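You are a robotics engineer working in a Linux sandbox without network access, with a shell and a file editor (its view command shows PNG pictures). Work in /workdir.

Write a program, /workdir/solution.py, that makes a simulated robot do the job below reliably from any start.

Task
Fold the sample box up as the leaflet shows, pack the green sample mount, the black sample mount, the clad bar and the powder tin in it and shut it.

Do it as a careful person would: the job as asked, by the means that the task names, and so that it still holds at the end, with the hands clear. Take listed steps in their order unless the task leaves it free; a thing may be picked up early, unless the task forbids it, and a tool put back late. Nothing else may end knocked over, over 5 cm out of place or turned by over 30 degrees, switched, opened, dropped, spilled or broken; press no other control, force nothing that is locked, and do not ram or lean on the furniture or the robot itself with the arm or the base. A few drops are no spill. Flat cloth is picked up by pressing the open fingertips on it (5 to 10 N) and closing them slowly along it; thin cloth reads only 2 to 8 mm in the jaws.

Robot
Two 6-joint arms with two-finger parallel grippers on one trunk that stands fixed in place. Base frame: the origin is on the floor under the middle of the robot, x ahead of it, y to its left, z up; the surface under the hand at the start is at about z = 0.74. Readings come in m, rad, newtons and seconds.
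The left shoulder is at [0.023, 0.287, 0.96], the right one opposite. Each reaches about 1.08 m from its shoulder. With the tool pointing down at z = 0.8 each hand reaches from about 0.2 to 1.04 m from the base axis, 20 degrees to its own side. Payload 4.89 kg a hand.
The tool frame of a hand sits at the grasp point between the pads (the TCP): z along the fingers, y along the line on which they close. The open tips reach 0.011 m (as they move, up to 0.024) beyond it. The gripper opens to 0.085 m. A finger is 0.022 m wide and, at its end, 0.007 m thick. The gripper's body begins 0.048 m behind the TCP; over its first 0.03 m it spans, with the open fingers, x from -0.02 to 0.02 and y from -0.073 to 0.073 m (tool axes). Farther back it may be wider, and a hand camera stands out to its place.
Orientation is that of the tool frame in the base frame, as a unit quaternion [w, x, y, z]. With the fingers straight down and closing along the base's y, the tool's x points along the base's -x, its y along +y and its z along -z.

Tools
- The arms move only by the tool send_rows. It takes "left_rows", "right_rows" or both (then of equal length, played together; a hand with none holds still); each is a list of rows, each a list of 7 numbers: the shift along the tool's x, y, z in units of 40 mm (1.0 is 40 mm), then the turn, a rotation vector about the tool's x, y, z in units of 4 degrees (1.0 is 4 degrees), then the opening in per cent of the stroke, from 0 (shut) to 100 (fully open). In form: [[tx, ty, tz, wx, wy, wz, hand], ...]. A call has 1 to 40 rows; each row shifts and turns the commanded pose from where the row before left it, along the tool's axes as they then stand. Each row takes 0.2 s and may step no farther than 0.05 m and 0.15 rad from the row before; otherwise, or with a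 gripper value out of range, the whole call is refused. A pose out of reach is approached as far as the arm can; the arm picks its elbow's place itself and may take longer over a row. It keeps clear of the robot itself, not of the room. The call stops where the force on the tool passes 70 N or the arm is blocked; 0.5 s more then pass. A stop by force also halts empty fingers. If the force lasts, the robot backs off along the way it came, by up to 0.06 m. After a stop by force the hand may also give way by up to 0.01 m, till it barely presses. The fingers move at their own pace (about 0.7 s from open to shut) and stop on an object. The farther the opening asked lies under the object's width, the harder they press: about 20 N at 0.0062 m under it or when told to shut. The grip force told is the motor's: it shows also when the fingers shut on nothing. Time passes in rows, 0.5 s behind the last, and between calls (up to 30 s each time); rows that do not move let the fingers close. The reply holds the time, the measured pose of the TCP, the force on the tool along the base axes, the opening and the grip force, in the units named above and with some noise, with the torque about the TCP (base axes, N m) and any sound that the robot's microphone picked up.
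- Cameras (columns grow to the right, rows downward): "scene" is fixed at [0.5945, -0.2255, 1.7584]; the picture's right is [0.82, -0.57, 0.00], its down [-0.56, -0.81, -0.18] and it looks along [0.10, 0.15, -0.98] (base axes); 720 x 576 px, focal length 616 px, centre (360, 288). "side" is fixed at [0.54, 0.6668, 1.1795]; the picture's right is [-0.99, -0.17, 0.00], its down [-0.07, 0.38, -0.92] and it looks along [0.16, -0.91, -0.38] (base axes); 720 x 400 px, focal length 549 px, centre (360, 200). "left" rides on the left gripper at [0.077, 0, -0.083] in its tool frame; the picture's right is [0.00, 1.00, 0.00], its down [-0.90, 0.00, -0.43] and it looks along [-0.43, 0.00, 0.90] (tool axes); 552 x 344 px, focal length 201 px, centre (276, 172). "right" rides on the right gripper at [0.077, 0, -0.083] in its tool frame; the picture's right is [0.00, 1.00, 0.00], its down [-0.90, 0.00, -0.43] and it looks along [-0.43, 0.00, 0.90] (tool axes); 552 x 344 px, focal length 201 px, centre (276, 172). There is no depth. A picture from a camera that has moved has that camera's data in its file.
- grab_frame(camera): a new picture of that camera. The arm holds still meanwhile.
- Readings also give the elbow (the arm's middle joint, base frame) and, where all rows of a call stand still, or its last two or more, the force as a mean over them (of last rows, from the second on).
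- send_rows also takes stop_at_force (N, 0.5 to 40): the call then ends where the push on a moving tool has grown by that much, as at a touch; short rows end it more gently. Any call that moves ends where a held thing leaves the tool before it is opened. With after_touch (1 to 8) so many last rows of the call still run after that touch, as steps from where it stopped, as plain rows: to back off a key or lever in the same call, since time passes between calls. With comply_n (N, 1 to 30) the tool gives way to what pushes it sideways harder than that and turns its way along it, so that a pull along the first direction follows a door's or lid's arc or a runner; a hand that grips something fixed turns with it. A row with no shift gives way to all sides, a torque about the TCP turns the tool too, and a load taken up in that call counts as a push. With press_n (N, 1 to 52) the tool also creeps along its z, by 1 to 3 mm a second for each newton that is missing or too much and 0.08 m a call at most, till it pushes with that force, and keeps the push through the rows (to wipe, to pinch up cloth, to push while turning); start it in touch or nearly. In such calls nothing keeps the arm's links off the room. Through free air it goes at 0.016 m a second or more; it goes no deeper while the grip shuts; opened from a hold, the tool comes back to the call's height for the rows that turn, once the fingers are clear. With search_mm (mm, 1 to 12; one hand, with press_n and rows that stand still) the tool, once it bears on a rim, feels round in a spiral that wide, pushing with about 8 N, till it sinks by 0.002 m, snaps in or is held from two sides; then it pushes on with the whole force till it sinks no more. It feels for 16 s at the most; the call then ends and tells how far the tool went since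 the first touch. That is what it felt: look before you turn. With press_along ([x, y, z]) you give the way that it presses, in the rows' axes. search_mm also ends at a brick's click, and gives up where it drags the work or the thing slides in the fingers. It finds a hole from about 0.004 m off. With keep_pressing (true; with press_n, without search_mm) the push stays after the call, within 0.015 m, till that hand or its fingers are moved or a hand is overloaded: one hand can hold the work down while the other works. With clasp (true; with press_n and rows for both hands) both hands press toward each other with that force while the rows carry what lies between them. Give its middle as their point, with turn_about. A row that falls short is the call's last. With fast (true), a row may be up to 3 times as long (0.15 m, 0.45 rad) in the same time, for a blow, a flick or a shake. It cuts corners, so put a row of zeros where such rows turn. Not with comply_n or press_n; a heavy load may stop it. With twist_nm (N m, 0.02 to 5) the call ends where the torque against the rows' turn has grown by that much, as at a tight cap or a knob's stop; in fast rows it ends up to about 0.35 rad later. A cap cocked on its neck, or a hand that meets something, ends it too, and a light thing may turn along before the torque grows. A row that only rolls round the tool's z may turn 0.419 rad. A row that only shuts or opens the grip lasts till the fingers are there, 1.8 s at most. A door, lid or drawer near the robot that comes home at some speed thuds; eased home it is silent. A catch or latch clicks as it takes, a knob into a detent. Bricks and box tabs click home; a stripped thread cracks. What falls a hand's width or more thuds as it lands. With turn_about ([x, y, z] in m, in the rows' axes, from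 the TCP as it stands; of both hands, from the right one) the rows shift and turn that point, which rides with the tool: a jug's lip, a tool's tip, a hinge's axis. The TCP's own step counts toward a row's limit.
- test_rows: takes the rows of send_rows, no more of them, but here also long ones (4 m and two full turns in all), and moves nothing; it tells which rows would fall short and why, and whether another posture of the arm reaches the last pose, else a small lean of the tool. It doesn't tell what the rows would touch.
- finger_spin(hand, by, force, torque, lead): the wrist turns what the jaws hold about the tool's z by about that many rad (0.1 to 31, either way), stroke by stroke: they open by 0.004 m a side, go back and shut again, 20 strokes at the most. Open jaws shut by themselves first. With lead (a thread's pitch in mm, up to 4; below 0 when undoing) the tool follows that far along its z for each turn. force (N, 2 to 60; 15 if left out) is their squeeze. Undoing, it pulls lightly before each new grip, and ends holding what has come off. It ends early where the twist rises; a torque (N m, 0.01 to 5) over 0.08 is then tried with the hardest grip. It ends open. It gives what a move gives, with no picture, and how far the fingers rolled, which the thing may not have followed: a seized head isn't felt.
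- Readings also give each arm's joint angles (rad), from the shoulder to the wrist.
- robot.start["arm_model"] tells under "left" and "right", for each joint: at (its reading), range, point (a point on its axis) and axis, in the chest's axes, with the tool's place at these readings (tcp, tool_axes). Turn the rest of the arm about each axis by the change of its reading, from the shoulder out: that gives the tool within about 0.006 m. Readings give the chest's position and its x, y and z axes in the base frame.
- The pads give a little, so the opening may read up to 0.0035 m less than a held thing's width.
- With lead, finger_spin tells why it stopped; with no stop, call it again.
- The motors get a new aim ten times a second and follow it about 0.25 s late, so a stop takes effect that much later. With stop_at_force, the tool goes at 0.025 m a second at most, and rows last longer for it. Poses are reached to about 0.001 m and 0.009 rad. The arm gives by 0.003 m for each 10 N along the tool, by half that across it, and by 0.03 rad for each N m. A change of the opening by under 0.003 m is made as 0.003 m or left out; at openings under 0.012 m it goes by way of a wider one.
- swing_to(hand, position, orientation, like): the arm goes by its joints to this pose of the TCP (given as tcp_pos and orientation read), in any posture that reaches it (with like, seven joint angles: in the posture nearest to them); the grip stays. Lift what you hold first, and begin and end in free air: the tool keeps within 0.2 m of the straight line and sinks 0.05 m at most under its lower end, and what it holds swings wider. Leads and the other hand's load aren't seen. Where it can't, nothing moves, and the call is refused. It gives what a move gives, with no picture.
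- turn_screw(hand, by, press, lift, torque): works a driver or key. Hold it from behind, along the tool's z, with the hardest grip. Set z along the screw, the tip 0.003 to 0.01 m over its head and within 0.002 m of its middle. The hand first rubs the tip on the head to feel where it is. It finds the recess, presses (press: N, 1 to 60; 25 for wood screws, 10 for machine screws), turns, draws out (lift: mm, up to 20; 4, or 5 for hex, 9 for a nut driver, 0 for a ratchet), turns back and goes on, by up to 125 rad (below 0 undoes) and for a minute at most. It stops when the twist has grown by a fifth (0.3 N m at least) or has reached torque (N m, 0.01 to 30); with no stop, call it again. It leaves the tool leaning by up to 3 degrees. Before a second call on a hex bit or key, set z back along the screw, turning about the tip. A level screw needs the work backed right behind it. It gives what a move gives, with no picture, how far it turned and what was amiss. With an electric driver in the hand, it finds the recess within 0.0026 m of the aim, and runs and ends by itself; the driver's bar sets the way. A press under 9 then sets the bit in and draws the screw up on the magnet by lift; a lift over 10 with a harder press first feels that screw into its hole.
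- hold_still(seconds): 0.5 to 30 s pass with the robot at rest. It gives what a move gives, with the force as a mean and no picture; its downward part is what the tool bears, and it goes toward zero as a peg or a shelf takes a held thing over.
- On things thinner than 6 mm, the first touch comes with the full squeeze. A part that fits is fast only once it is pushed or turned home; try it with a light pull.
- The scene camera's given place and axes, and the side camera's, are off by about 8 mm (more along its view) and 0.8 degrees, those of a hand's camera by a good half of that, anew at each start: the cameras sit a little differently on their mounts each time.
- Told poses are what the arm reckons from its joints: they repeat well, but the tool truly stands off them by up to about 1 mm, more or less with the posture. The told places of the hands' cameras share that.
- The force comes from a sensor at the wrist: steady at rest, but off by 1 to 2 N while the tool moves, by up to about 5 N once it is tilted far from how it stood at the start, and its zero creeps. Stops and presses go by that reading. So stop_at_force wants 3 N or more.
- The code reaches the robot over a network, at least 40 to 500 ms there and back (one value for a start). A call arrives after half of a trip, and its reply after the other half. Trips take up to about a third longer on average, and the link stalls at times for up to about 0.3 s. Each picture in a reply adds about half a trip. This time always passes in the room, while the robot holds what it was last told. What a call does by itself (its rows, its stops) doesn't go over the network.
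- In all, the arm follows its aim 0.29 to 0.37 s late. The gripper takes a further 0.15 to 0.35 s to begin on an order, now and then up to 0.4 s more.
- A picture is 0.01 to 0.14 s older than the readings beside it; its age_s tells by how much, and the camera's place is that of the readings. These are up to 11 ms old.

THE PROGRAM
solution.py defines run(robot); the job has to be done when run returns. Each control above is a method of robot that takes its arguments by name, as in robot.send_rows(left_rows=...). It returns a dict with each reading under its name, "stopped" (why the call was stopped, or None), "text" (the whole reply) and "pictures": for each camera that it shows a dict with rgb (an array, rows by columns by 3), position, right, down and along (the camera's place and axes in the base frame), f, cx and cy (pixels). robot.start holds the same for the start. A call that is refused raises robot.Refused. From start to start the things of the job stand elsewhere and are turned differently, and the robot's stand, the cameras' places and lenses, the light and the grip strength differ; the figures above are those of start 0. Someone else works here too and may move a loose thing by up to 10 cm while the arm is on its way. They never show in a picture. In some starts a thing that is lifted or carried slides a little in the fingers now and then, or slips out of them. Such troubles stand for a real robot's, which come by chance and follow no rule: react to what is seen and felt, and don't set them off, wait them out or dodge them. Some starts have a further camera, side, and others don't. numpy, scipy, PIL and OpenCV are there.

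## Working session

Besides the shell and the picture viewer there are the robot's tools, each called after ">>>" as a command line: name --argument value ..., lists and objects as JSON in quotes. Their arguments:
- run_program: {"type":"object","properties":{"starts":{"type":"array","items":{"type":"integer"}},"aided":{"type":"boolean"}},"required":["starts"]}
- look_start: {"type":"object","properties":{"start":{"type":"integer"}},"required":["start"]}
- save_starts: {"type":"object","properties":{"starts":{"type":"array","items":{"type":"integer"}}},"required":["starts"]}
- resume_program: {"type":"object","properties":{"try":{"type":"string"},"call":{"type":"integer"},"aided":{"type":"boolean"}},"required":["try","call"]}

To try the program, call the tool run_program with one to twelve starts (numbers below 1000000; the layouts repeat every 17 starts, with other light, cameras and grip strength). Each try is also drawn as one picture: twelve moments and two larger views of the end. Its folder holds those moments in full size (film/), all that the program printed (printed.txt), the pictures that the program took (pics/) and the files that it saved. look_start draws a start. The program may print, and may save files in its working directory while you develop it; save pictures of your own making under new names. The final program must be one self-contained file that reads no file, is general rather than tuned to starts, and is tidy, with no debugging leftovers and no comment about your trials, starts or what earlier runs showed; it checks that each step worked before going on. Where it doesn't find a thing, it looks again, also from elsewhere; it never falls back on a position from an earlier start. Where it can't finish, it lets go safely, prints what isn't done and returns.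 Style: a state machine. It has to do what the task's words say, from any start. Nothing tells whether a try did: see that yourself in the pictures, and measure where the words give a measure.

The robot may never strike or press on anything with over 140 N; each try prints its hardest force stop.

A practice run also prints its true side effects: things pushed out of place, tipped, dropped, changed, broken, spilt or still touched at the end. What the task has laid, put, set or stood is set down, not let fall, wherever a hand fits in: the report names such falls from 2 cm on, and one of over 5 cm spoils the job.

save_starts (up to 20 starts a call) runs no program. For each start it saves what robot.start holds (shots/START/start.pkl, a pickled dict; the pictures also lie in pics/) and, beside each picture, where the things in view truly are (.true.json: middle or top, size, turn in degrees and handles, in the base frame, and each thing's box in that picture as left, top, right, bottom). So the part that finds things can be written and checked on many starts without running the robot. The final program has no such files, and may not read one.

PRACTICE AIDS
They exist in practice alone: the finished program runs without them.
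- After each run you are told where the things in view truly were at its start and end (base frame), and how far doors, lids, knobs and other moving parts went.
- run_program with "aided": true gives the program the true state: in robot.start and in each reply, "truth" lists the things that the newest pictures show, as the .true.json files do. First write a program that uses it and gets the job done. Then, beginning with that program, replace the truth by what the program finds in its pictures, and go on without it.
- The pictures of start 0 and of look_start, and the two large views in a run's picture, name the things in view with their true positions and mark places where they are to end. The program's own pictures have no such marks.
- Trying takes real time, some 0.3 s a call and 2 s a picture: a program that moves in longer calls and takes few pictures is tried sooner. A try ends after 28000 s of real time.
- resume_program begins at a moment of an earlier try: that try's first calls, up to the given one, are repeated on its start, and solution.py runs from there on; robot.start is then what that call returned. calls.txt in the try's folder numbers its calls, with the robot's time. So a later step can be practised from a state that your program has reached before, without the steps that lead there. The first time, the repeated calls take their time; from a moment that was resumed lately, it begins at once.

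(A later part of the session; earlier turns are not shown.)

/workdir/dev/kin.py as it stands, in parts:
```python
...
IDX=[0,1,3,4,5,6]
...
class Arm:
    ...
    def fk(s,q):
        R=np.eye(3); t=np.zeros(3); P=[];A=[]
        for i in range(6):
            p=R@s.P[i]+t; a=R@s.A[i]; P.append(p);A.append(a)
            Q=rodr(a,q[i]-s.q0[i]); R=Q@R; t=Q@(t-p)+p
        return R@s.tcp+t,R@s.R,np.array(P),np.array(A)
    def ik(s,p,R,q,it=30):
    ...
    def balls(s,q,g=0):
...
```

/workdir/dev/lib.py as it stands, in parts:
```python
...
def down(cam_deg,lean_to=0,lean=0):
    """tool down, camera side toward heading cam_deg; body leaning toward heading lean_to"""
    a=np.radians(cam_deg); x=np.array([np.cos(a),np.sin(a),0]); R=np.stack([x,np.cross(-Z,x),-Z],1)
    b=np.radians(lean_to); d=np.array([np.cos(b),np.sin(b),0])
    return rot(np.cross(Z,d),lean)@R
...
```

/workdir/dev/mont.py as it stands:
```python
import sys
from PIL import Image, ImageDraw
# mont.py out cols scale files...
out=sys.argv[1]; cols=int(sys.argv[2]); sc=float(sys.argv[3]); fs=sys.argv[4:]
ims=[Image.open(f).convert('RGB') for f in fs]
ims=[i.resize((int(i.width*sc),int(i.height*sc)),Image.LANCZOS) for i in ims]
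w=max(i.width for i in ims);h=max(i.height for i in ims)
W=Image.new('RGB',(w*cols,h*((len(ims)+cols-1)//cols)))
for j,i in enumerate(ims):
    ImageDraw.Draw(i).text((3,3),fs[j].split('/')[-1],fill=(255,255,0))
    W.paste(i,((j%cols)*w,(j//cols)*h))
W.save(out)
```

```bash
cd /workdir; ls -ld --time-style=full-iso runs/03[6-9]*; cat runs/036*/printed.txt
```

```text
drwxr-xr-x 4 agent agent 4096 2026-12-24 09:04:12.904704206 +0000 runs/036_start13
drwxr-xr-x 4 agent agent 4096 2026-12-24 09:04:12.336704231 +0000 runs/036_start2
drwxr-xr-x 4 agent agent 4096 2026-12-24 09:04:07.212704462 +0000 runs/036_start4
drwxr-xr-x 4 agent agent 4096 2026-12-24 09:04:12.780704211 +0000 runs/036_start9
#1  | l tip [ 516.3  151.4 1028.7] e [ 186.3 -268.5   52.9] 0.3 F [0.2 0.2 0.3] o 0.0/33 | r tip [ 446.4 -471.2  980.8] e [116.3 128.7   5. ] 0.6 F [-0.2  0.3  0.6] o 0.0/29 the right forearm leant on something, up to 34 N stops so far: 1 stopped in row 5 (right hand): the arm was blocked; the comm T [ 713. -140.  741.] -87 0
#2 snap ('scene',) T 
{'name': 'sample box', 'centre': [0.713, -0.14, 0.741], 'size': [0.183, 0.153, 0.003], 'yaw': -87.0, 'tilt': 0, 'foot_top_z': [0.74, 0.743]}
#3  | r tip [-40.7 -40.9 128.2] e [-0.6 -0.9 -1.8] 0.1 F [-0.8  0.3  1. ] o 0.0/30 the right forearm leant on something, up to 18 N stops so far: 1 T [-62.   0.   1.] -87 0
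#4 snap ('right',) T 
#5  | r tip [-90.7  -0.3 128.5] e [-0.6 -0.3 -1.5] 0.1 F [-0.  -0.1  1.3] o 0.0/30 stops so far: 1 T 
#6 snap ('right',) T 
#7  | l tip [-79.4  56.3 140.3] e [ 0.7 -3.7  0.3] 0.3 F [0.8 0.2 0.8] o 0.0/33 | r tip [ -91.2 -251.2  169.2] e [-1.1 -1.2 -0.8] 0.3 F [-0.1  0.6  0.4] o 0.0/30 stops so far: 1 T 
#8 snap ('left',) T 
#9  | l tip [-119.3   17.1  140.4] e [ 0.8 -2.9  0.4] 0.3 F [0.8 0.1 0. ] o 0.0/33 stops so far: 1 T 
#10 snap ('left',) T 
#11  | l tip [-414.5  575.5  235. ] e [ 0.6 -3.7 -0.8] 0.3 F [ 1.6  0.4 -0.4] o 0.0/33 stops so far: 1 T 
#12 snap ('scene',) T 
{'name': 'sample box', 'centre': [0.713, -0.14, 0.741], 'size': [0.183, 0.153, 0.003], 'yaw': -87.0, 'tilt': 0, 'foot_top_z': [0.74, 0.743]}
#13  | r tip [39.3 -0.5 10.8] e [-0.7 -0.5 -1.2] 0.4 F [ 0.5 -0.6  0.3] o 85.3/0 stops so far: 1 T [0. 0. 1.] -87 0
#14 touch | r tip [39.3 -0.6  2.5] e [-0.7 -0.6  5.5] 0.3 F [-0.5 -0.5  2.1] o 85.3/0 stops so far: 1 stopped in row 5 (right hand): the force on the tool changed T 
#15 spin | r tip [39.8 -0.8  2.5] e [ 0.5 -0.2  0. ] 0.3 F [0.8 1.7 6.5] o 85.5/0 stops so far: 1 T 
#16 snap ('scene',) T 
{'name': 'sample box', 'centre': [0.713, -0.14, 0.741], 'size': [0.183, 0.153, 0.003], 'yaw': -87.0, 'tilt': 0, 'foot_top_z': [0.74, 0.743]}
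#17 spin | r tip [9.2 1.  2.4] e [-0.1  0.  -0.1] 0.2 F [2.1 0.5 7.5] o 85.5/0 stops so far: 1 T [-21.   4.   1.] -91 0
#18 snap ('scene',) T 
{'name': 'sample box', 'centre': [0.692, -0.137, 0.741], 'size': [0.183, 0.153, 0.003], 'yaw': -91.0, 'tilt': 0, 'foot_top_z': [0.74, 0.743]}
#19 rel | r tip [ 8.5  1.  99.7] e [-0.7  0.  -2.7] 0.2 F [-0.5 -0.1  0.8] o 85.3/0 stops so far: 1 T [-22.   3.   1.] -91 0
#20 snap ('right',) T 
#1  | l tip [330.2 421.1 974.8] e [ 0.2  1.2 -1. ] 0.4 F [-0.3 -0.3 -0.5] o 0.0/24 | r tip [ 331.7 -593.   975.5] e [ 2.1  8.2 -0.3] 3.1 F [12.5 31.9 -1.9] o 0.0/26 T [ 758. -214.  741.] -112 0
#2 snap ('scene',) T 
{'name': 'sample box', 'centre': [0.758, -0.214, 0.741], 'size': [0.183, 0.153, 0.003], 'yaw': -112.0, 'tilt': 0, 'foot_top_z': [0.74, 0.743]}
#3  | r tip [-40.  -40.7 129.3] e [ 0.1 -0.7 -0.7] 0.3 F [ 0.6 -0.7  0.2] o 0.0/26 T [-62.  -0.   1.] -112 0
#4 snap ('right',) T 
#5  | r tip [-89.9  -0.1 129.9] e [ 0.1 -0.2 -0.1] 0.1 F [ 0.1 -0.4  0. ] o 0.0/26 T 
#6 snap ('right',) T 
#7  | l tip [-80.7  59.8 139.3] e [-0.6 -0.3 -0.7] 0.2 F [-0.5 -0.7 -0.3] o 0.0/24 | r tip [ -90.5 -250.5  169.6] e [-0.5 -0.4 -0.4] 0.3 F [-0.1 -0.3  0.4] o 0.0/26 T 
#8 snap ('left',) T 
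#9  | l tip [-120.2   20.1  139.8] e [-0.3  0.  -0.2] 0.3 F [-0.3 -0.2 -0.4] o 0.0/24 T 
#10 snap ('left',) T 
#11  | l tip [-696.7  427.4  236. ] e [-0.4 -0.1  0.2] 0.0 F [-0.2 -0.4 -0.3] o 0.0/24 T 
#12 snap ('scene',) T 
{'name': 'sample box', 'centre': [0.758, -0.214, 0.741], 'size': [0.183, 0.153, 0.003], 'yaw': -112.0, 'tilt': 0, 'foot_top_z': [0.74, 0.743]}
#13  | r tip [39.9 -0.  12.1] e [-0.1 -0.   0.1] 0.1 F [ 0.  -0.3  0.5] o 85.1/0 T [0. 0. 1.] -112 0
#14 touch | r tip [39.8 -0.4  3.6] e [-0.2 -0.4  6.6] 0.2 F [ 0.  -0.5  1.3] o 85.1/0 stopped in row 5 (right hand): the force on the tool changed T 
#15 spin | r tip [40.1 -0.1  3.5] e [ 0.3  0.3 -0.1] 0.4 F [-0.5 -0.3  6. ] o 85.1/0 T 
#16 snap ('scene',) T 
{'name': 'sample box', 'centre': [0.758, -0.214, 0.741], 'size': [0.183, 0.153, 0.003], 'yaw': -112.0, 'tilt': 0, 'foot_top_z': [0.74, 0.743]}
#17 spin | r tip [ 12.8 -11.9   3.6] e [ 0.8 -0.2  0. ] 0.2 F [2.3 1.2 5.8] o 85.1/0 T [-20. -11.   1.] -108 0
#18 snap ('scene',) T 
{'name': 'sample box', 'centre': [0.735, -0.217, 0.741], 'size': [0.183, 0.153, 0.003], 'yaw': -108.0, 'tilt': 0, 'foot_top_z': [0.74, 0.743]}
#19 rel | r tip [ 12.  -12.5 100.7] e [-0.7 -0.6 -2.9] 0.2 F [-0.1 -0.4  0.3] o 85.1/0 T [-21. -12.   1.] -108 0
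#20 snap ('right',) T 
#1  | l tip [507.4 211.5 975. ] e [ 177.4 -208.4   -0.8] 0.3 F [-0.4 -0.1 -0.2] o 0.0/15 | r tip [ 340.6 -587.2  976.3] e [10.4 12.8  0.5] 0.6 F [-0.1  0.   0.2] o 4.9/1 stops so far: 1, the hardest at 70 N stopped in row 9 (right hand): the force on the tool passed  T [ 664. -212.  742.] 88 0
#2 snap ('scene',) T 
{'name': 'sample box', 'centre': [0.664, -0.212, 0.742], 'size': [0.183, 0.153, 0.003], 'yaw': 88.0, 'tilt': 0, 'foot_top_z': [0.74, 0.743]}
#3  | r tip [-40.7 -39.8 132.8] e [-0.5  0.1  2.8] 0.5 F [-0.2  0.2  0.4] o 0.0/0 stops so far: 1, the hardest at 70 N T [62. -0.  2.] 88 0
#4 snap ('right',) T 
#5  | r tip [-90.3   0.1 133.7] e [-0.3 -0.1  3.7] 0.6 F [0.2 0.3 0.2] o 0.0/0 stops so far: 1, the hardest at 70 N T 
#6 snap ('right',) T 
#7  | l tip [-80.1  58.2 140.8] e [-0.  -1.9  0.8] 0.5 F [0.5 0.  0. ] o 0.0/15 | r tip [ -90.3 -250.1  171.7] e [-0.3 -0.3  1.7] 0.5 F [-0.   0.1 -0.1] o 0.0/0 stops so far: 1, the hardest at 70 N T 
#8 snap ('left',) T 
#9  | l tip [-119.7   17.7  141. ] e [ 0.1 -2.3  1. ] 0.3 F [ 0.9 -0.1 -0.4] o 0.0/14 stops so far: 1, the hardest at 70 N T 
#10 snap ('left',) T 
#11  | l tip [-293.7  617.3  235.6] e [ 0.1 -2.7 -0.2] 0.4 F [-0.3 -0.2  0.2] o 0.0/15 stops so far: 1, the hardest at 70 N T 
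#12 snap ('scene',) T 
{'name': 'sample box', 'centre': [0.664, -0.212, 0.742], 'size': [0.183, 0.153, 0.003], 'yaw': 88.0, 'tilt': 0, 'foot_top_z': [0.74, 0.743]}
#13  | r tip [41.1 -2.2 15.4] e [ 1.1 -2.2  3.4] 0.4 F [-0.3  0.2  0.4] o 85.1/0 stops so far: 1, the hardest at 70 N T [0. 0. 2.] 88 0
#14 touch | r tip [40.9 -1.9  3.1] e [ 0.9 -1.9  6.1] 0.3 F [-0.3 -0.5  0.5] o 85.1/0 stops so far: 1, the hardest at 70 N stopped in row 5 (right hand): the force on the tool changed T [0. 0. 1.] 88 0
#15 spin | r tip [40.2 -1.8  2.4] e [-0.7  0.2 -0.7] 0.2 F [2.2 0.8 7.3] o 85.8/0 stops so far: 1, the hardest at 70 N T [-3. -2.  1.] 89 0
#16 snap ('scene',) T 
{'name': 'sample box', 'centre': [0.667, -0.21, 0.741], 'size': [0.183, 0.153, 0.003], 'yaw': 89.0, 'tilt': 0, 'foot_top_z': [0.74, 0.743]}
#17 spin | r tip [69.8 -1.1  2.5] e [-1.1 -0.2 -0.6] 0.3 F [-1.8  0.1  6.2] o 85.8/0 stops so far: 1, the hardest at 70 N T [16. -3.  1.] 91 0
#18 snap ('scene',) T 
{'name': 'sample box', 'centre': [0.648, -0.208, 0.741], 'size': [0.183, 0.153, 0.003], 'yaw': 91.0, 'tilt': 0, 'foot_top_z': [0.74, 0.743]}
#19 rel | r tip [ 71.2  -0.1 100.1] e [ 1.4  1.  -2.4] 0.5 F [-0.1  0.2 -0.2] o 85.1/0 stops so far: 1, the hardest at 70 N T [16. -2.  1.] 91 0
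#20 snap ('right',) T 
#1  | l tip [574.2 199.5 975.4] e [ 244.1 -220.4   -0.4] 0.4 F [ 1.6 -1.  -0.7] o 0.0/29 | r tip [ 535.3 -453.9 1022.3] e [205.2 146.   46.5] 0.4 F [ 0.6  0.  -0.3] o 0.0/31 the right forearm leant on something, up to 34 N stops so far: 1 stopped in row 6 (right hand): the arm was blocked; the comm T [ 664. -183.  741.] -120 0
#2 snap ('scene',) T 
{'name': 'sample box', 'centre': [0.664, -0.183, 0.741], 'size': [0.183, 0.153, 0.003], 'yaw': -120.0, 'tilt': 0, 'foot_top_z': [0.74, 0.743]}
#3  | r tip [-41.8 -40.9 130.8] e [-1.8 -0.7  0.8] 0.4 F [-0.6 -0.2  0.3] o 0.0/30 the right forearm leant on something, up to 9 N stops so far: 1 T [-62.  -0.   1.] -120 0
#4 snap ('right',) T 
#5  | r tip [-91.8  -0.8 131. ] e [-1.8 -0.7  1. ] 0.5 F [-0.3 -0.1 -0.4] o 0.0/30 stops so far: 1 T 
#6 snap ('right',) T 
#7  | l tip [-74.6  56.3 142.2] e [ 5.4 -3.9  2.2] 0.5 F [-0.8 -0.   0.7] o 0.0/29 | r tip [ -91.4 -251.1  171.4] e [-1.5 -1.   1.4] 0.2 F [-0.2 -0.1 -0.2] o 0.0/30 stops so far: 1 T 
#8 snap ('left',) T 
#9  | l tip [-115.3   16.   141.5] e [ 4.7 -4.   1.5] 0.3 F [-0.2 -0.1 -0.1] o 0.0/30 stops so far: 1 T 
#10 snap ('left',) T 
#11  | l tip [-646.3  353.7  235. ] e [ 6.4 -1.4 -0.8] 0.3 F [ 0.5  0.5 -0.3] o 0.0/29 stops so far: 1 T 
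#12 snap ('scene',) T 
{'name': 'sample box', 'centre': [0.664, -0.183, 0.741], 'size': [0.183, 0.153, 0.003], 'yaw': -120.0, 'tilt': 0, 'foot_top_z': [0.74, 0.743]}
#13  | r tip [38.3 -0.6 12.9] e [-1.7 -0.6  0.9] 0.3 F [-0.5 -0.2 -0.1] o 85.1/0 stops so far: 1 T [0. 0. 1.] -120 0
#14 touch | r tip [38.5 -0.8  2.7] e [-1.5 -0.7  5.7] 0.2 F [-0.2 -0.2  1.1] o 85.1/0 stops so far: 1 stopped in row 5 (right hand): the force on the tool changed T 
#15 spin | r tip [38.5 -0.5  2.5] e [-0.1  0.2 -0.2] 0.5 F [-1.3  1.   6.4] o 85.5/1 stops so far: 1 T [ 1. -1.  1.] -119 0
#16 snap ('scene',) T 
{'name': 'sample box', 'centre': [0.664, -0.184, 0.741], 'size': [0.183, 0.153, 0.003], 'yaw': -119.0, 'tilt': 0, 'foot_top_z': [0.74, 0.743]}
#17 spin | r tip [ 13.6 -15.9   2.5] e [ 1.1 -0.1 -0.2] 0.3 F [1.9 0.7 5. ] o 85.5/0 stops so far: 1 T [-21. -16.   1.] -114 0
#18 snap ('scene',) T 
{'name': 'sample box', 'centre': [0.638, -0.186, 0.741], 'size': [0.183, 0.153, 0.003], 'yaw': -114.0, 'tilt': 0, 'foot_top_z': [0.74, 0.743]}
#19 rel | r tip [ 12.7 -16.6  99.8] e [-0.9 -0.8 -2.7] 0.2 F [-0.7 -0.6  0.2] o 85.1/0 stops so far: 1 T 
#20 snap ('right',) T 
```

```bash
cd /workdir; ls runs/036_start4 runs/036_start4/film; cat runs/036_start4/calls.txt | head -5; python3 dev/mont.py pics/m.png 3 0.9 shots/{4,9,13,2,8,11}/pics/000_side.png runs/036_start{4,9,13}/pics/002_scene.png
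```

```text
runs/036_start4:
calls.txt
film
film.png
pics
printed.txt
solution.py

runs/036_start4/film:
00_0s.png
01_3s.png
02_3s.png
03_9s.png
04_17s.png
05_22s.png
06_22s.png
07_30s.png
08_30s.png
09_33s.png
10_33s.png
11_35s.png
1 2.3 s send_rows
2 2.5 s grab_frame
3 5.8 s send_rows
4 6.1 s grab_frame
5 9.4 s send_rows
```

View /workdir/pics/m.png

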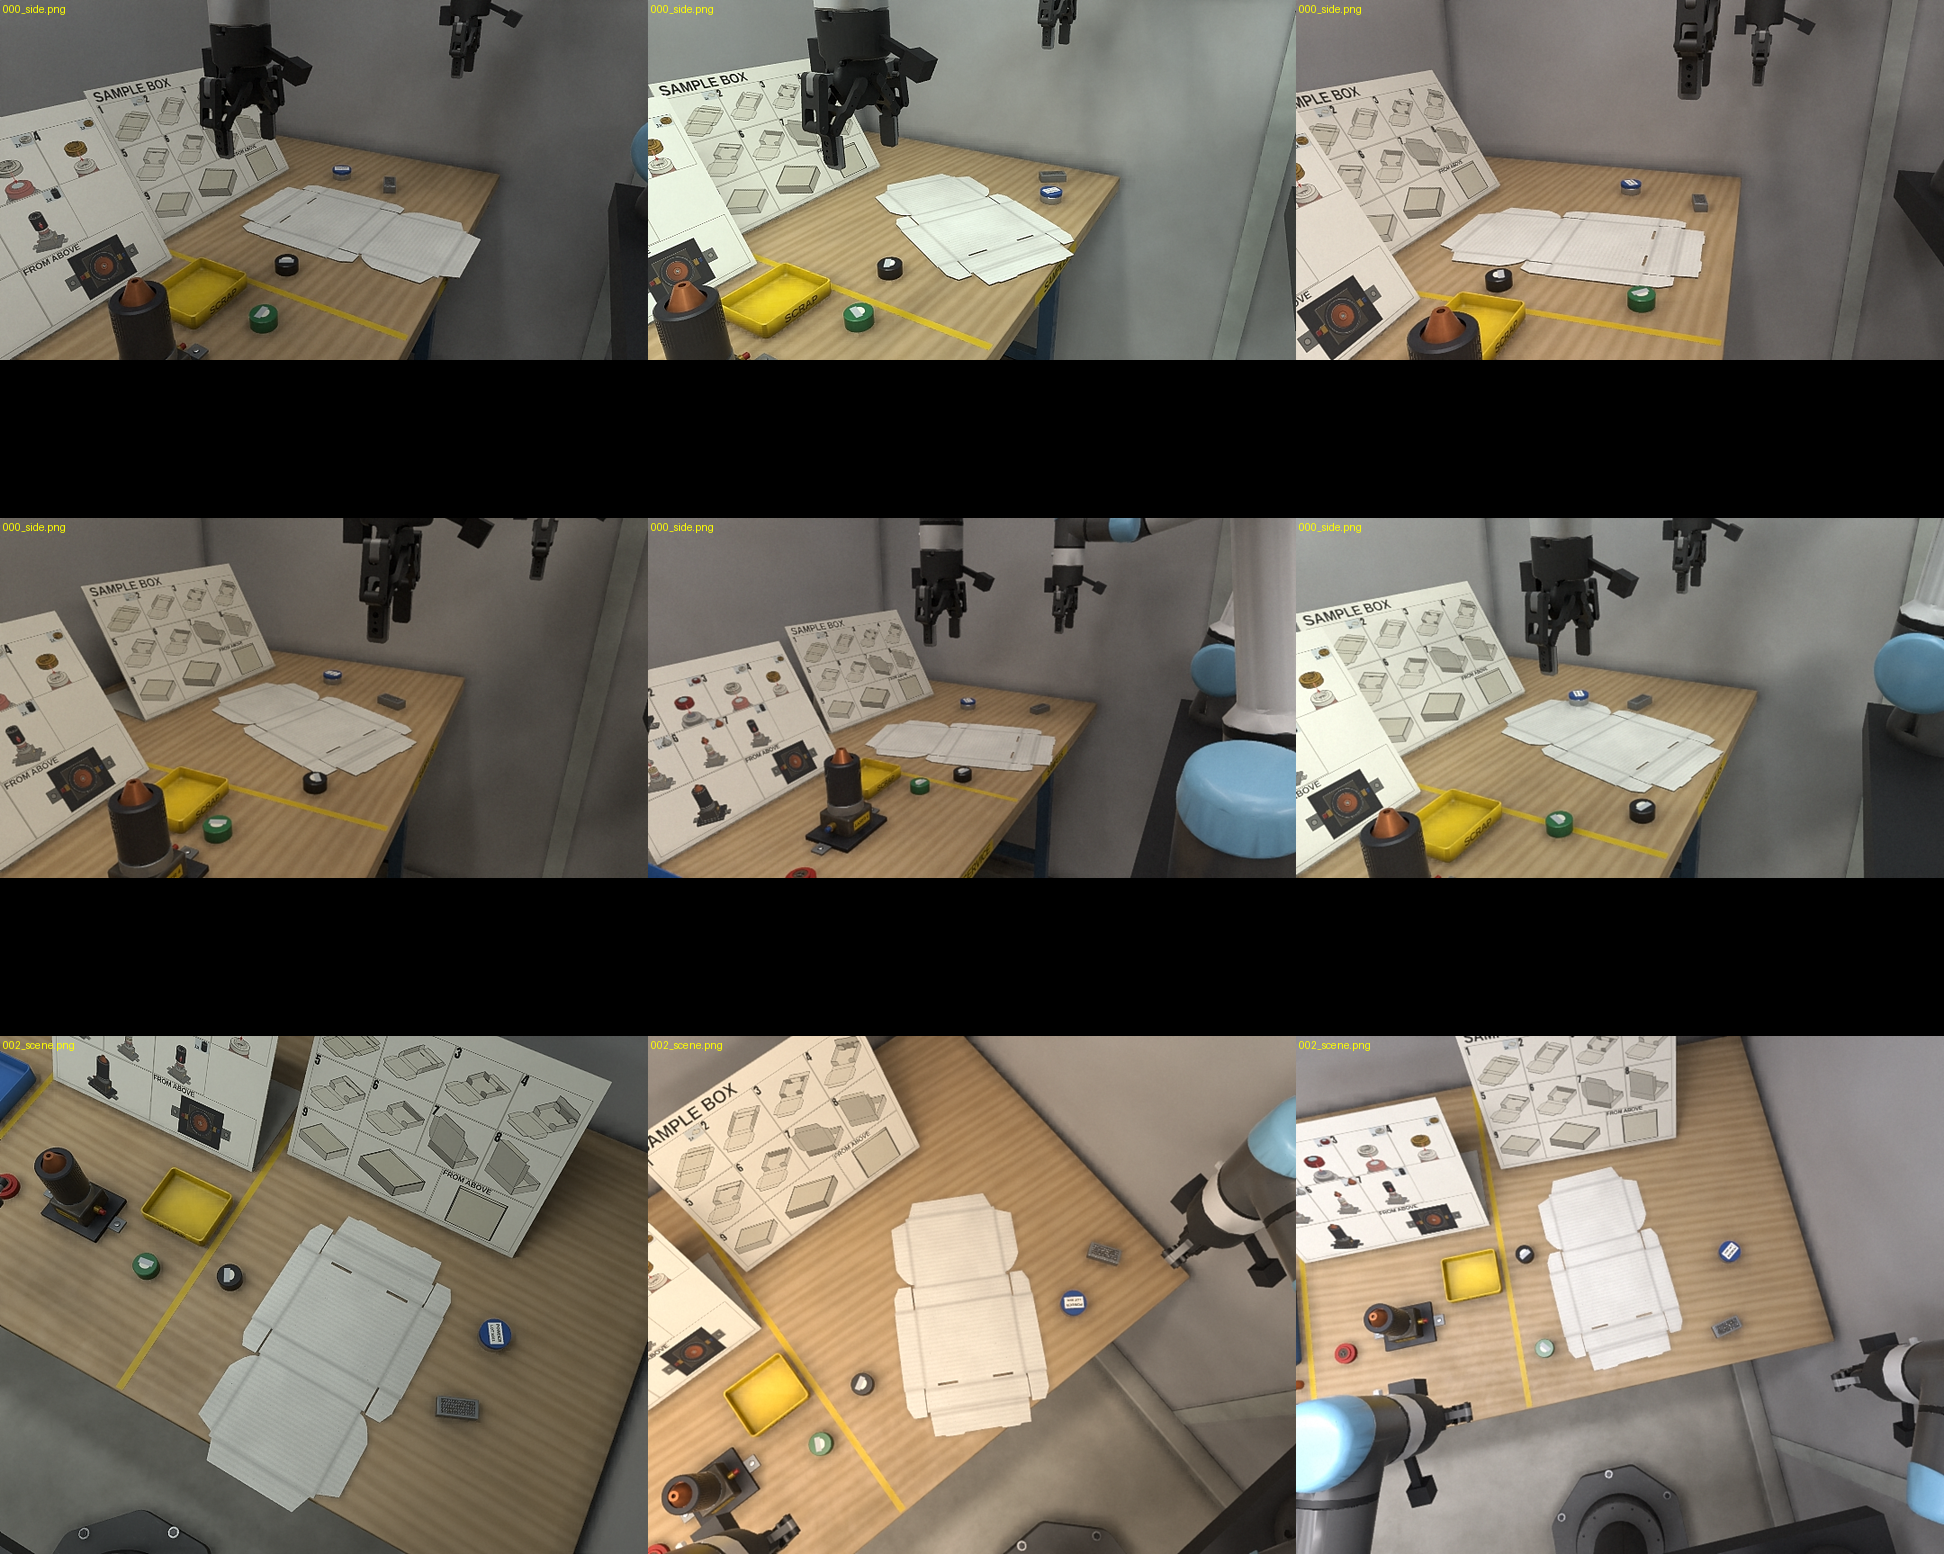

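View /workdir/runs/036_start9/film.png

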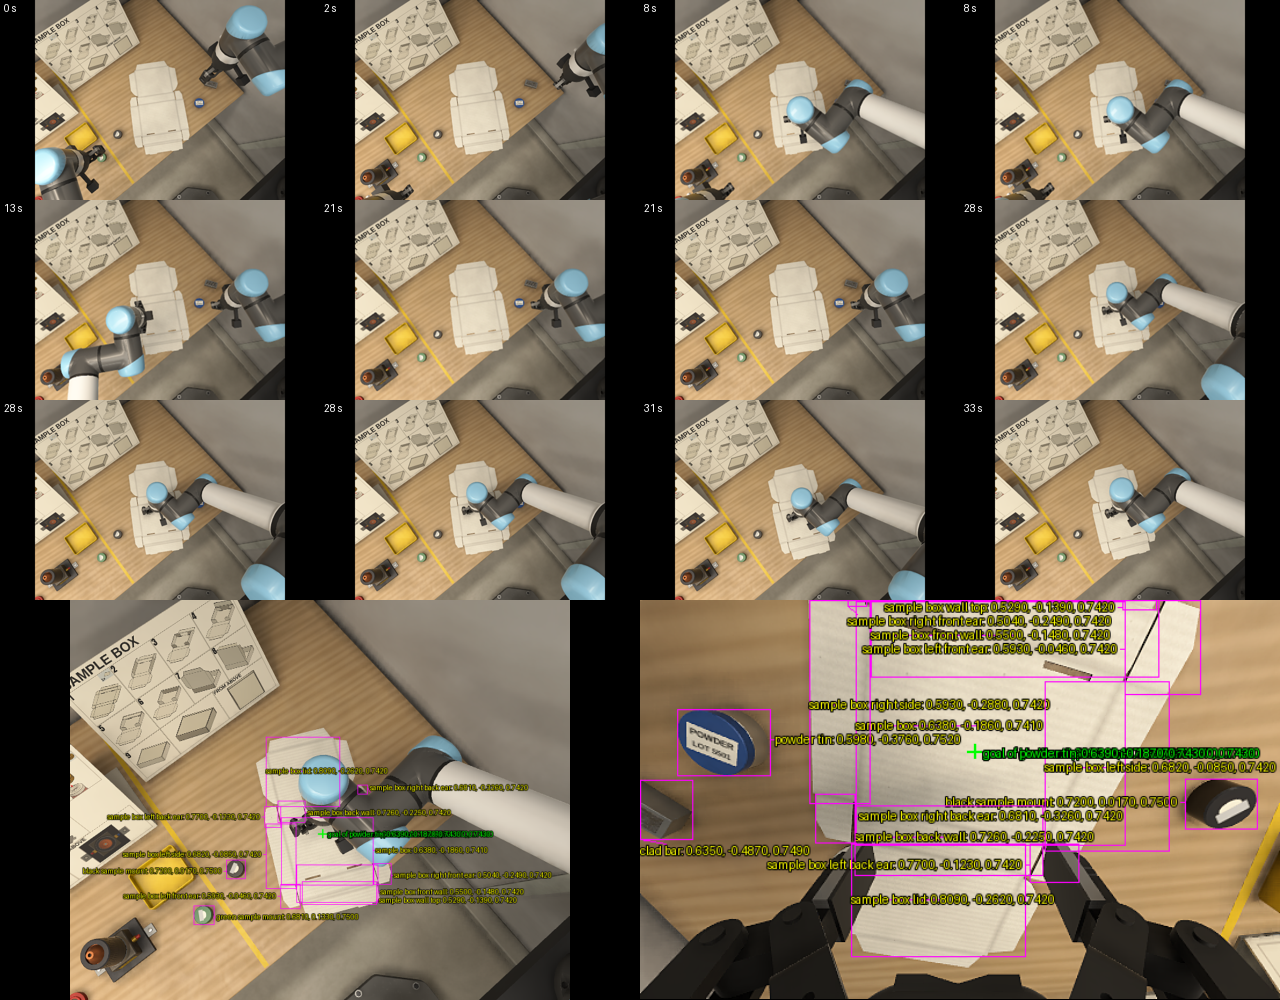

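```bash
cd /workdir; cat > dev/t1.py <<'E'
import sys; sys.path.insert(0,'dev')
from kin import *
from lib import down
np.set_printoptions(precision=3,suppress=True,linewidth=150)
for h in('left','right'):
    A=Arm(h); print(h,A.q0,'\n',A.P,'\n',A.A,'\n',A.lim.T,A.tcp)
A=Arm('right')
for p in [(0.5353,-0.4539,1.046),(0.4464,-0.4712,1.005),(0.3317,-0.593,0.9995),(0.3406,-0.5872,1.0)]:
    q,e=A.ik(np.array(p),down(180),A.q0,100); B=A.balls(q)
    print(p,round(e,4),q,[round((B[B[:,4]==n][:,1]-B[B[:,4]==n][:,3]).min(),3) for n in range(6)]); print(A.fk(q)[2])
import pickle
for i in range(17):
    s=pickle.load(open(f'shots/{i}/start.pkl','rb')); q=np.array(s['right_joint angles'])[IDX]; B=A.balls(q)
    print(i,(A.fk(q)[0]-s['right_tcp_pos']).round(4),[round((B[B[:,4]==n][:,1]-B[B[:,4]==n][:,3]).min(),3) for n in range(6)],s['chest position'])
E
python3 dev/t1.py
```

```text
left [0.324 0.183 1.599 1.783 1.571 0.324] 
 [[0.06  0.42  0.96 ]
 [0.016 0.289 0.96 ]
 [0.131 0.389 1.378]
 [0.494 0.267 1.296]
 [0.454 0.146 1.296]
 [0.549 0.115 1.196]] 
 [[ 0.     0.    -1.   ]
 [ 0.318  0.948  0.   ]
 [ 0.318  0.948  0.   ]
 [-0.318 -0.948  0.   ]
 [ 0.948 -0.318  0.001]
 [-0.001  0.     1.   ]] 
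 [[-2.967 -1.658  0.035 -1.152 -2.967 -3.054]
 [ 2.967  1.955  2.862  4.765  2.967  3.054]] [0.549 0.115 1.054]
right [-0.129 -0.235  2.114  1.879  1.57  -0.13 ] 
 [[ 0.06  -0.42   0.96 ]
 [ 0.078 -0.283  0.96 ]
 [-0.037 -0.4    1.373]
 [ 0.333 -0.449  1.255]
 [ 0.349 -0.323  1.255]
 [ 0.449 -0.335  1.155]] 
 [[ 0.     0.     1.   ]
 [ 0.129  0.992  0.   ]
 [ 0.129  0.992  0.   ]
 [-0.129 -0.992  0.   ]
 [-0.992  0.129 -0.   ]
 [ 0.     0.    -1.   ]] 
 [[-2.967 -1.658  0.035 -1.152 -2.967 -3.054]
 [ 2.967  1.955  2.862  4.765  2.967  3.054]] [ 0.449 -0.335  1.013]
(0.5353, -0.4539, 1.046) 0.0 [-0.356 -0.053  1.873  1.819  1.571 -0.356] [np.float64(-0.482), np.float64(-0.58), np.float64(-0.592), np.float64(-0.494), np.float64(-0.509), np.float64(-0.491)]
[[ 0.06  -0.42   0.96 ]
 [ 0.108 -0.291  0.96 ]
 [ 0.041 -0.406  1.384]
 [ 0.397 -0.538  1.288]
 [ 0.442 -0.419  1.288]
 [ 0.535 -0.454  1.188]]
(0.4464, -0.4712, 1.005) 0.0 [-0.483 -0.251  2.146  1.894  1.571 -0.483] [np.float64(-0.441), np.float64(-0.579), np.float64(-0.591), np.float64(-0.511), np.float64(-0.526), np.float64(-0.508)]
[[ 0.06  -0.42   0.96 ]
 [ 0.124 -0.298  0.96 ]
 [-0.03  -0.365  1.372]
 [ 0.299 -0.537  1.247]
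 [ 0.358 -0.425  1.247]
 [ 0.446 -0.471  1.147]]
(0.3317, -0.593, 0.9995) 0.0 [-0.996 -0.453  2.283  1.831  1.571 -0.996] [np.float64(-0.403), np.float64(-0.62), np.float64(-0.633), np.float64(-0.633), np.float64(-0.648), np.float64(-0.63)]
[[ 0.06  -0.42   0.96 ]
 [ 0.176 -0.345  0.96 ]
 [-0.035 -0.26   1.342]
 [ 0.171 -0.578  1.242]
 [ 0.277 -0.509  1.242]
 [ 0.332 -0.593  1.141]]
(0.3406, -0.5872, 1.0) 0.0 [-0.96  -0.438  2.274  1.836  1.571 -0.96 ] [np.float64(-0.399), np.float64(-0.62), np.float64(-0.627), np.float64(-0.627), np.float64(-0.642), np.float64(-0.624)]
[[ 0.06  -0.42   0.96 ]
 [ 0.173 -0.341  0.96 ]
 [-0.038 -0.268  1.345]
 [ 0.179 -0.578  1.242]
 [ 0.283 -0.505  1.242]
 [ 0.341 -0.587  1.142]]
0 [ 0.    -0.001 -0.   ] [np.float64(-0.498), np.float64(-0.52), np.float64(-0.533), np.float64(-0.408), np.float64(-0.423), np.float64(-0.405)] [0.0, 0.0002, 0.9599]
1 [0.    0.001 0.   ] [np.float64(-0.511), np.float64(-0.541), np.float64(-0.553), np.float64(-0.431), np.float64(-0.446), np.float64(-0.428)] [-0.0, 0.0001, 0.96]
2 [-0.     0.     0.001] [np.float64(-0.452), np.float64(-0.514), np.float64(-0.526), np.float64(-0.414), np.float64(-0.429), np.float64(-0.411)] [0.0002, 0.0001, 0.9599]
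3 [-0. -0. -0.] [np.float64(-0.431), np.float64(-0.551), np.float64(-0.563), np.float64(-0.476), np.float64(-0.491), np.float64(-0.473)] [-0.0001, 0.0001, 0.9601]
4 [-0. -0. -0.] [np.float64(-0.461), np.float64(-0.565), np.float64(-0.577), np.float64(-0.482), np.float64(-0.497), np.float64(-0.479)] [-0.0, 0.0001, 0.96]
5 [ 0.    -0.     0.001] [np.float64(-0.477), np.float64(-0.495), np.float64(-0.508), np.float64(-0.382), np.float64(-0.397), np.float64(-0.379)] [-0.0, -0.0, 0.96]
6 [-0. -0. -0.] [np.float64(-0.486), np.float64(-0.613), np.float64(-0.624), np.float64(-0.54), np.float64(-0.555), np.float64(-0.537)] [-0.0002, 0.0, 0.9602]
7 [ 0.    -0.001 -0.   ] [np.float64(-0.487), np.float64(-0.538), np.float64(-0.55), np.float64(-0.435), np.float64(-0.45), np.float64(-0.433)] [0.0001, 0.0, 0.9601]
8 [0. 0. 0.] [np.float64(-0.478), np.float64(-0.49), np.float64(-0.503), np.float64(-0.375), np.float64(-0.39), np.float64(-0.372)] [-0.0, 0.0001, 0.9602]
9 [-0. -0.  0.] [np.float64(-0.502), np.float64(-0.543), np.float64(-0.556), np.float64(-0.437), np.float64(-0.452), np.float64(-0.434)] [0.0001, 0.0001, 0.9602]
10 [-0.  0.  0.] [np.float64(-0.404), np.float64(-0.533), np.float64(-0.545), np.float64(-0.458), np.float64(-0.472), np.float64(-0.454)] [-0.0, 0.0, 0.9602]
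11 [-0.    -0.001  0.   ] [np.float64(-0.478), np.float64(-0.585), np.float64(-0.596), np.float64(-0.502), np.float64(-0.517), np.float64(-0.499)] [-0.0, 0.0002, 0.9602]
12 [-0.    -0.001  0.   ] [np.float64(-0.519), np.float64(-0.598), np.float64(-0.61), np.float64(-0.504), np.float64(-0.519), np.float64(-0.501)] [-0.0002, 0.0, 0.9599]
13 [-0.    -0.001 -0.   ] [np.float64(-0.468), np.float64(-0.558), np.float64(-0.57), np.float64(-0.47), np.float64(-0.485), np.float64(-0.467)] [-0.0, 0.0, 0.96]
14 [ 0. -0.  0.] [np.float64(-0.514), np.float64(-0.619), np.float64(-0.631), np.float64(-0.535), np.float64(-0.55), np.float64(-0.532)] [-0.0, 0.0, 0.96]
15 [-0. -0.  0.] [np.float64(-0.454), np.float64(-0.536), np.float64(-0.548), np.float64(-0.443), np.float64(-0.458), np.float64(-0.44)] [-0.0001, 0.0001, 0.9601]
16 [ 0.001 -0.     0.001] [np.float64(-0.467), np.float64(-0.504), np.float64(-0.517), np.float64(-0.397), np.float64(-0.412), np.float64(-0.394)] [0.0001, 0.0001, 0.96]
```

```bash
cd /workdir; ls runs/036_start13/pics | grep png | tr '\n' ' '; cat runs/036_start13/pics/004_right.json; python3 dev/mont.py pics/m.png 4 0.9 runs/036_start{13,4,2}/pics/{004_right,006_right,008_left,010_left}.png 2>&1 | tail -1
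```

```text
000_left.png 000_right.png 000_scene.png 000_side.png 002_scene.png 004_right.png 007_right.png 009_left.png 012_left.png 014_scene.png 019_scene.png 021_scene.png 023_right.png {"position": [0.7252, -0.2577, 0.9752], "right": [-0.9894, -0.0511, -0.1362], "down": [-0.1049, 0.8997, 0.4235], "along": [0.1009, 0.4334, -0.8955], "f": 200.7, "cx": 276.0, "cy": 172.0, "age_s": 0.039}FileNotFoundError: [Errno 2] No such file or directory: 'runs/036_start13/pics/006_right.png'
```

```bash
cd /workdir; python3 dev/mont.py pics/m.png 4 0.9 $(for s in 13 4 2; do ls runs/036_start$s/pics/*_{right,left}.png | sort | sed -n 3,6p; done)
```

```text
(no output)
```

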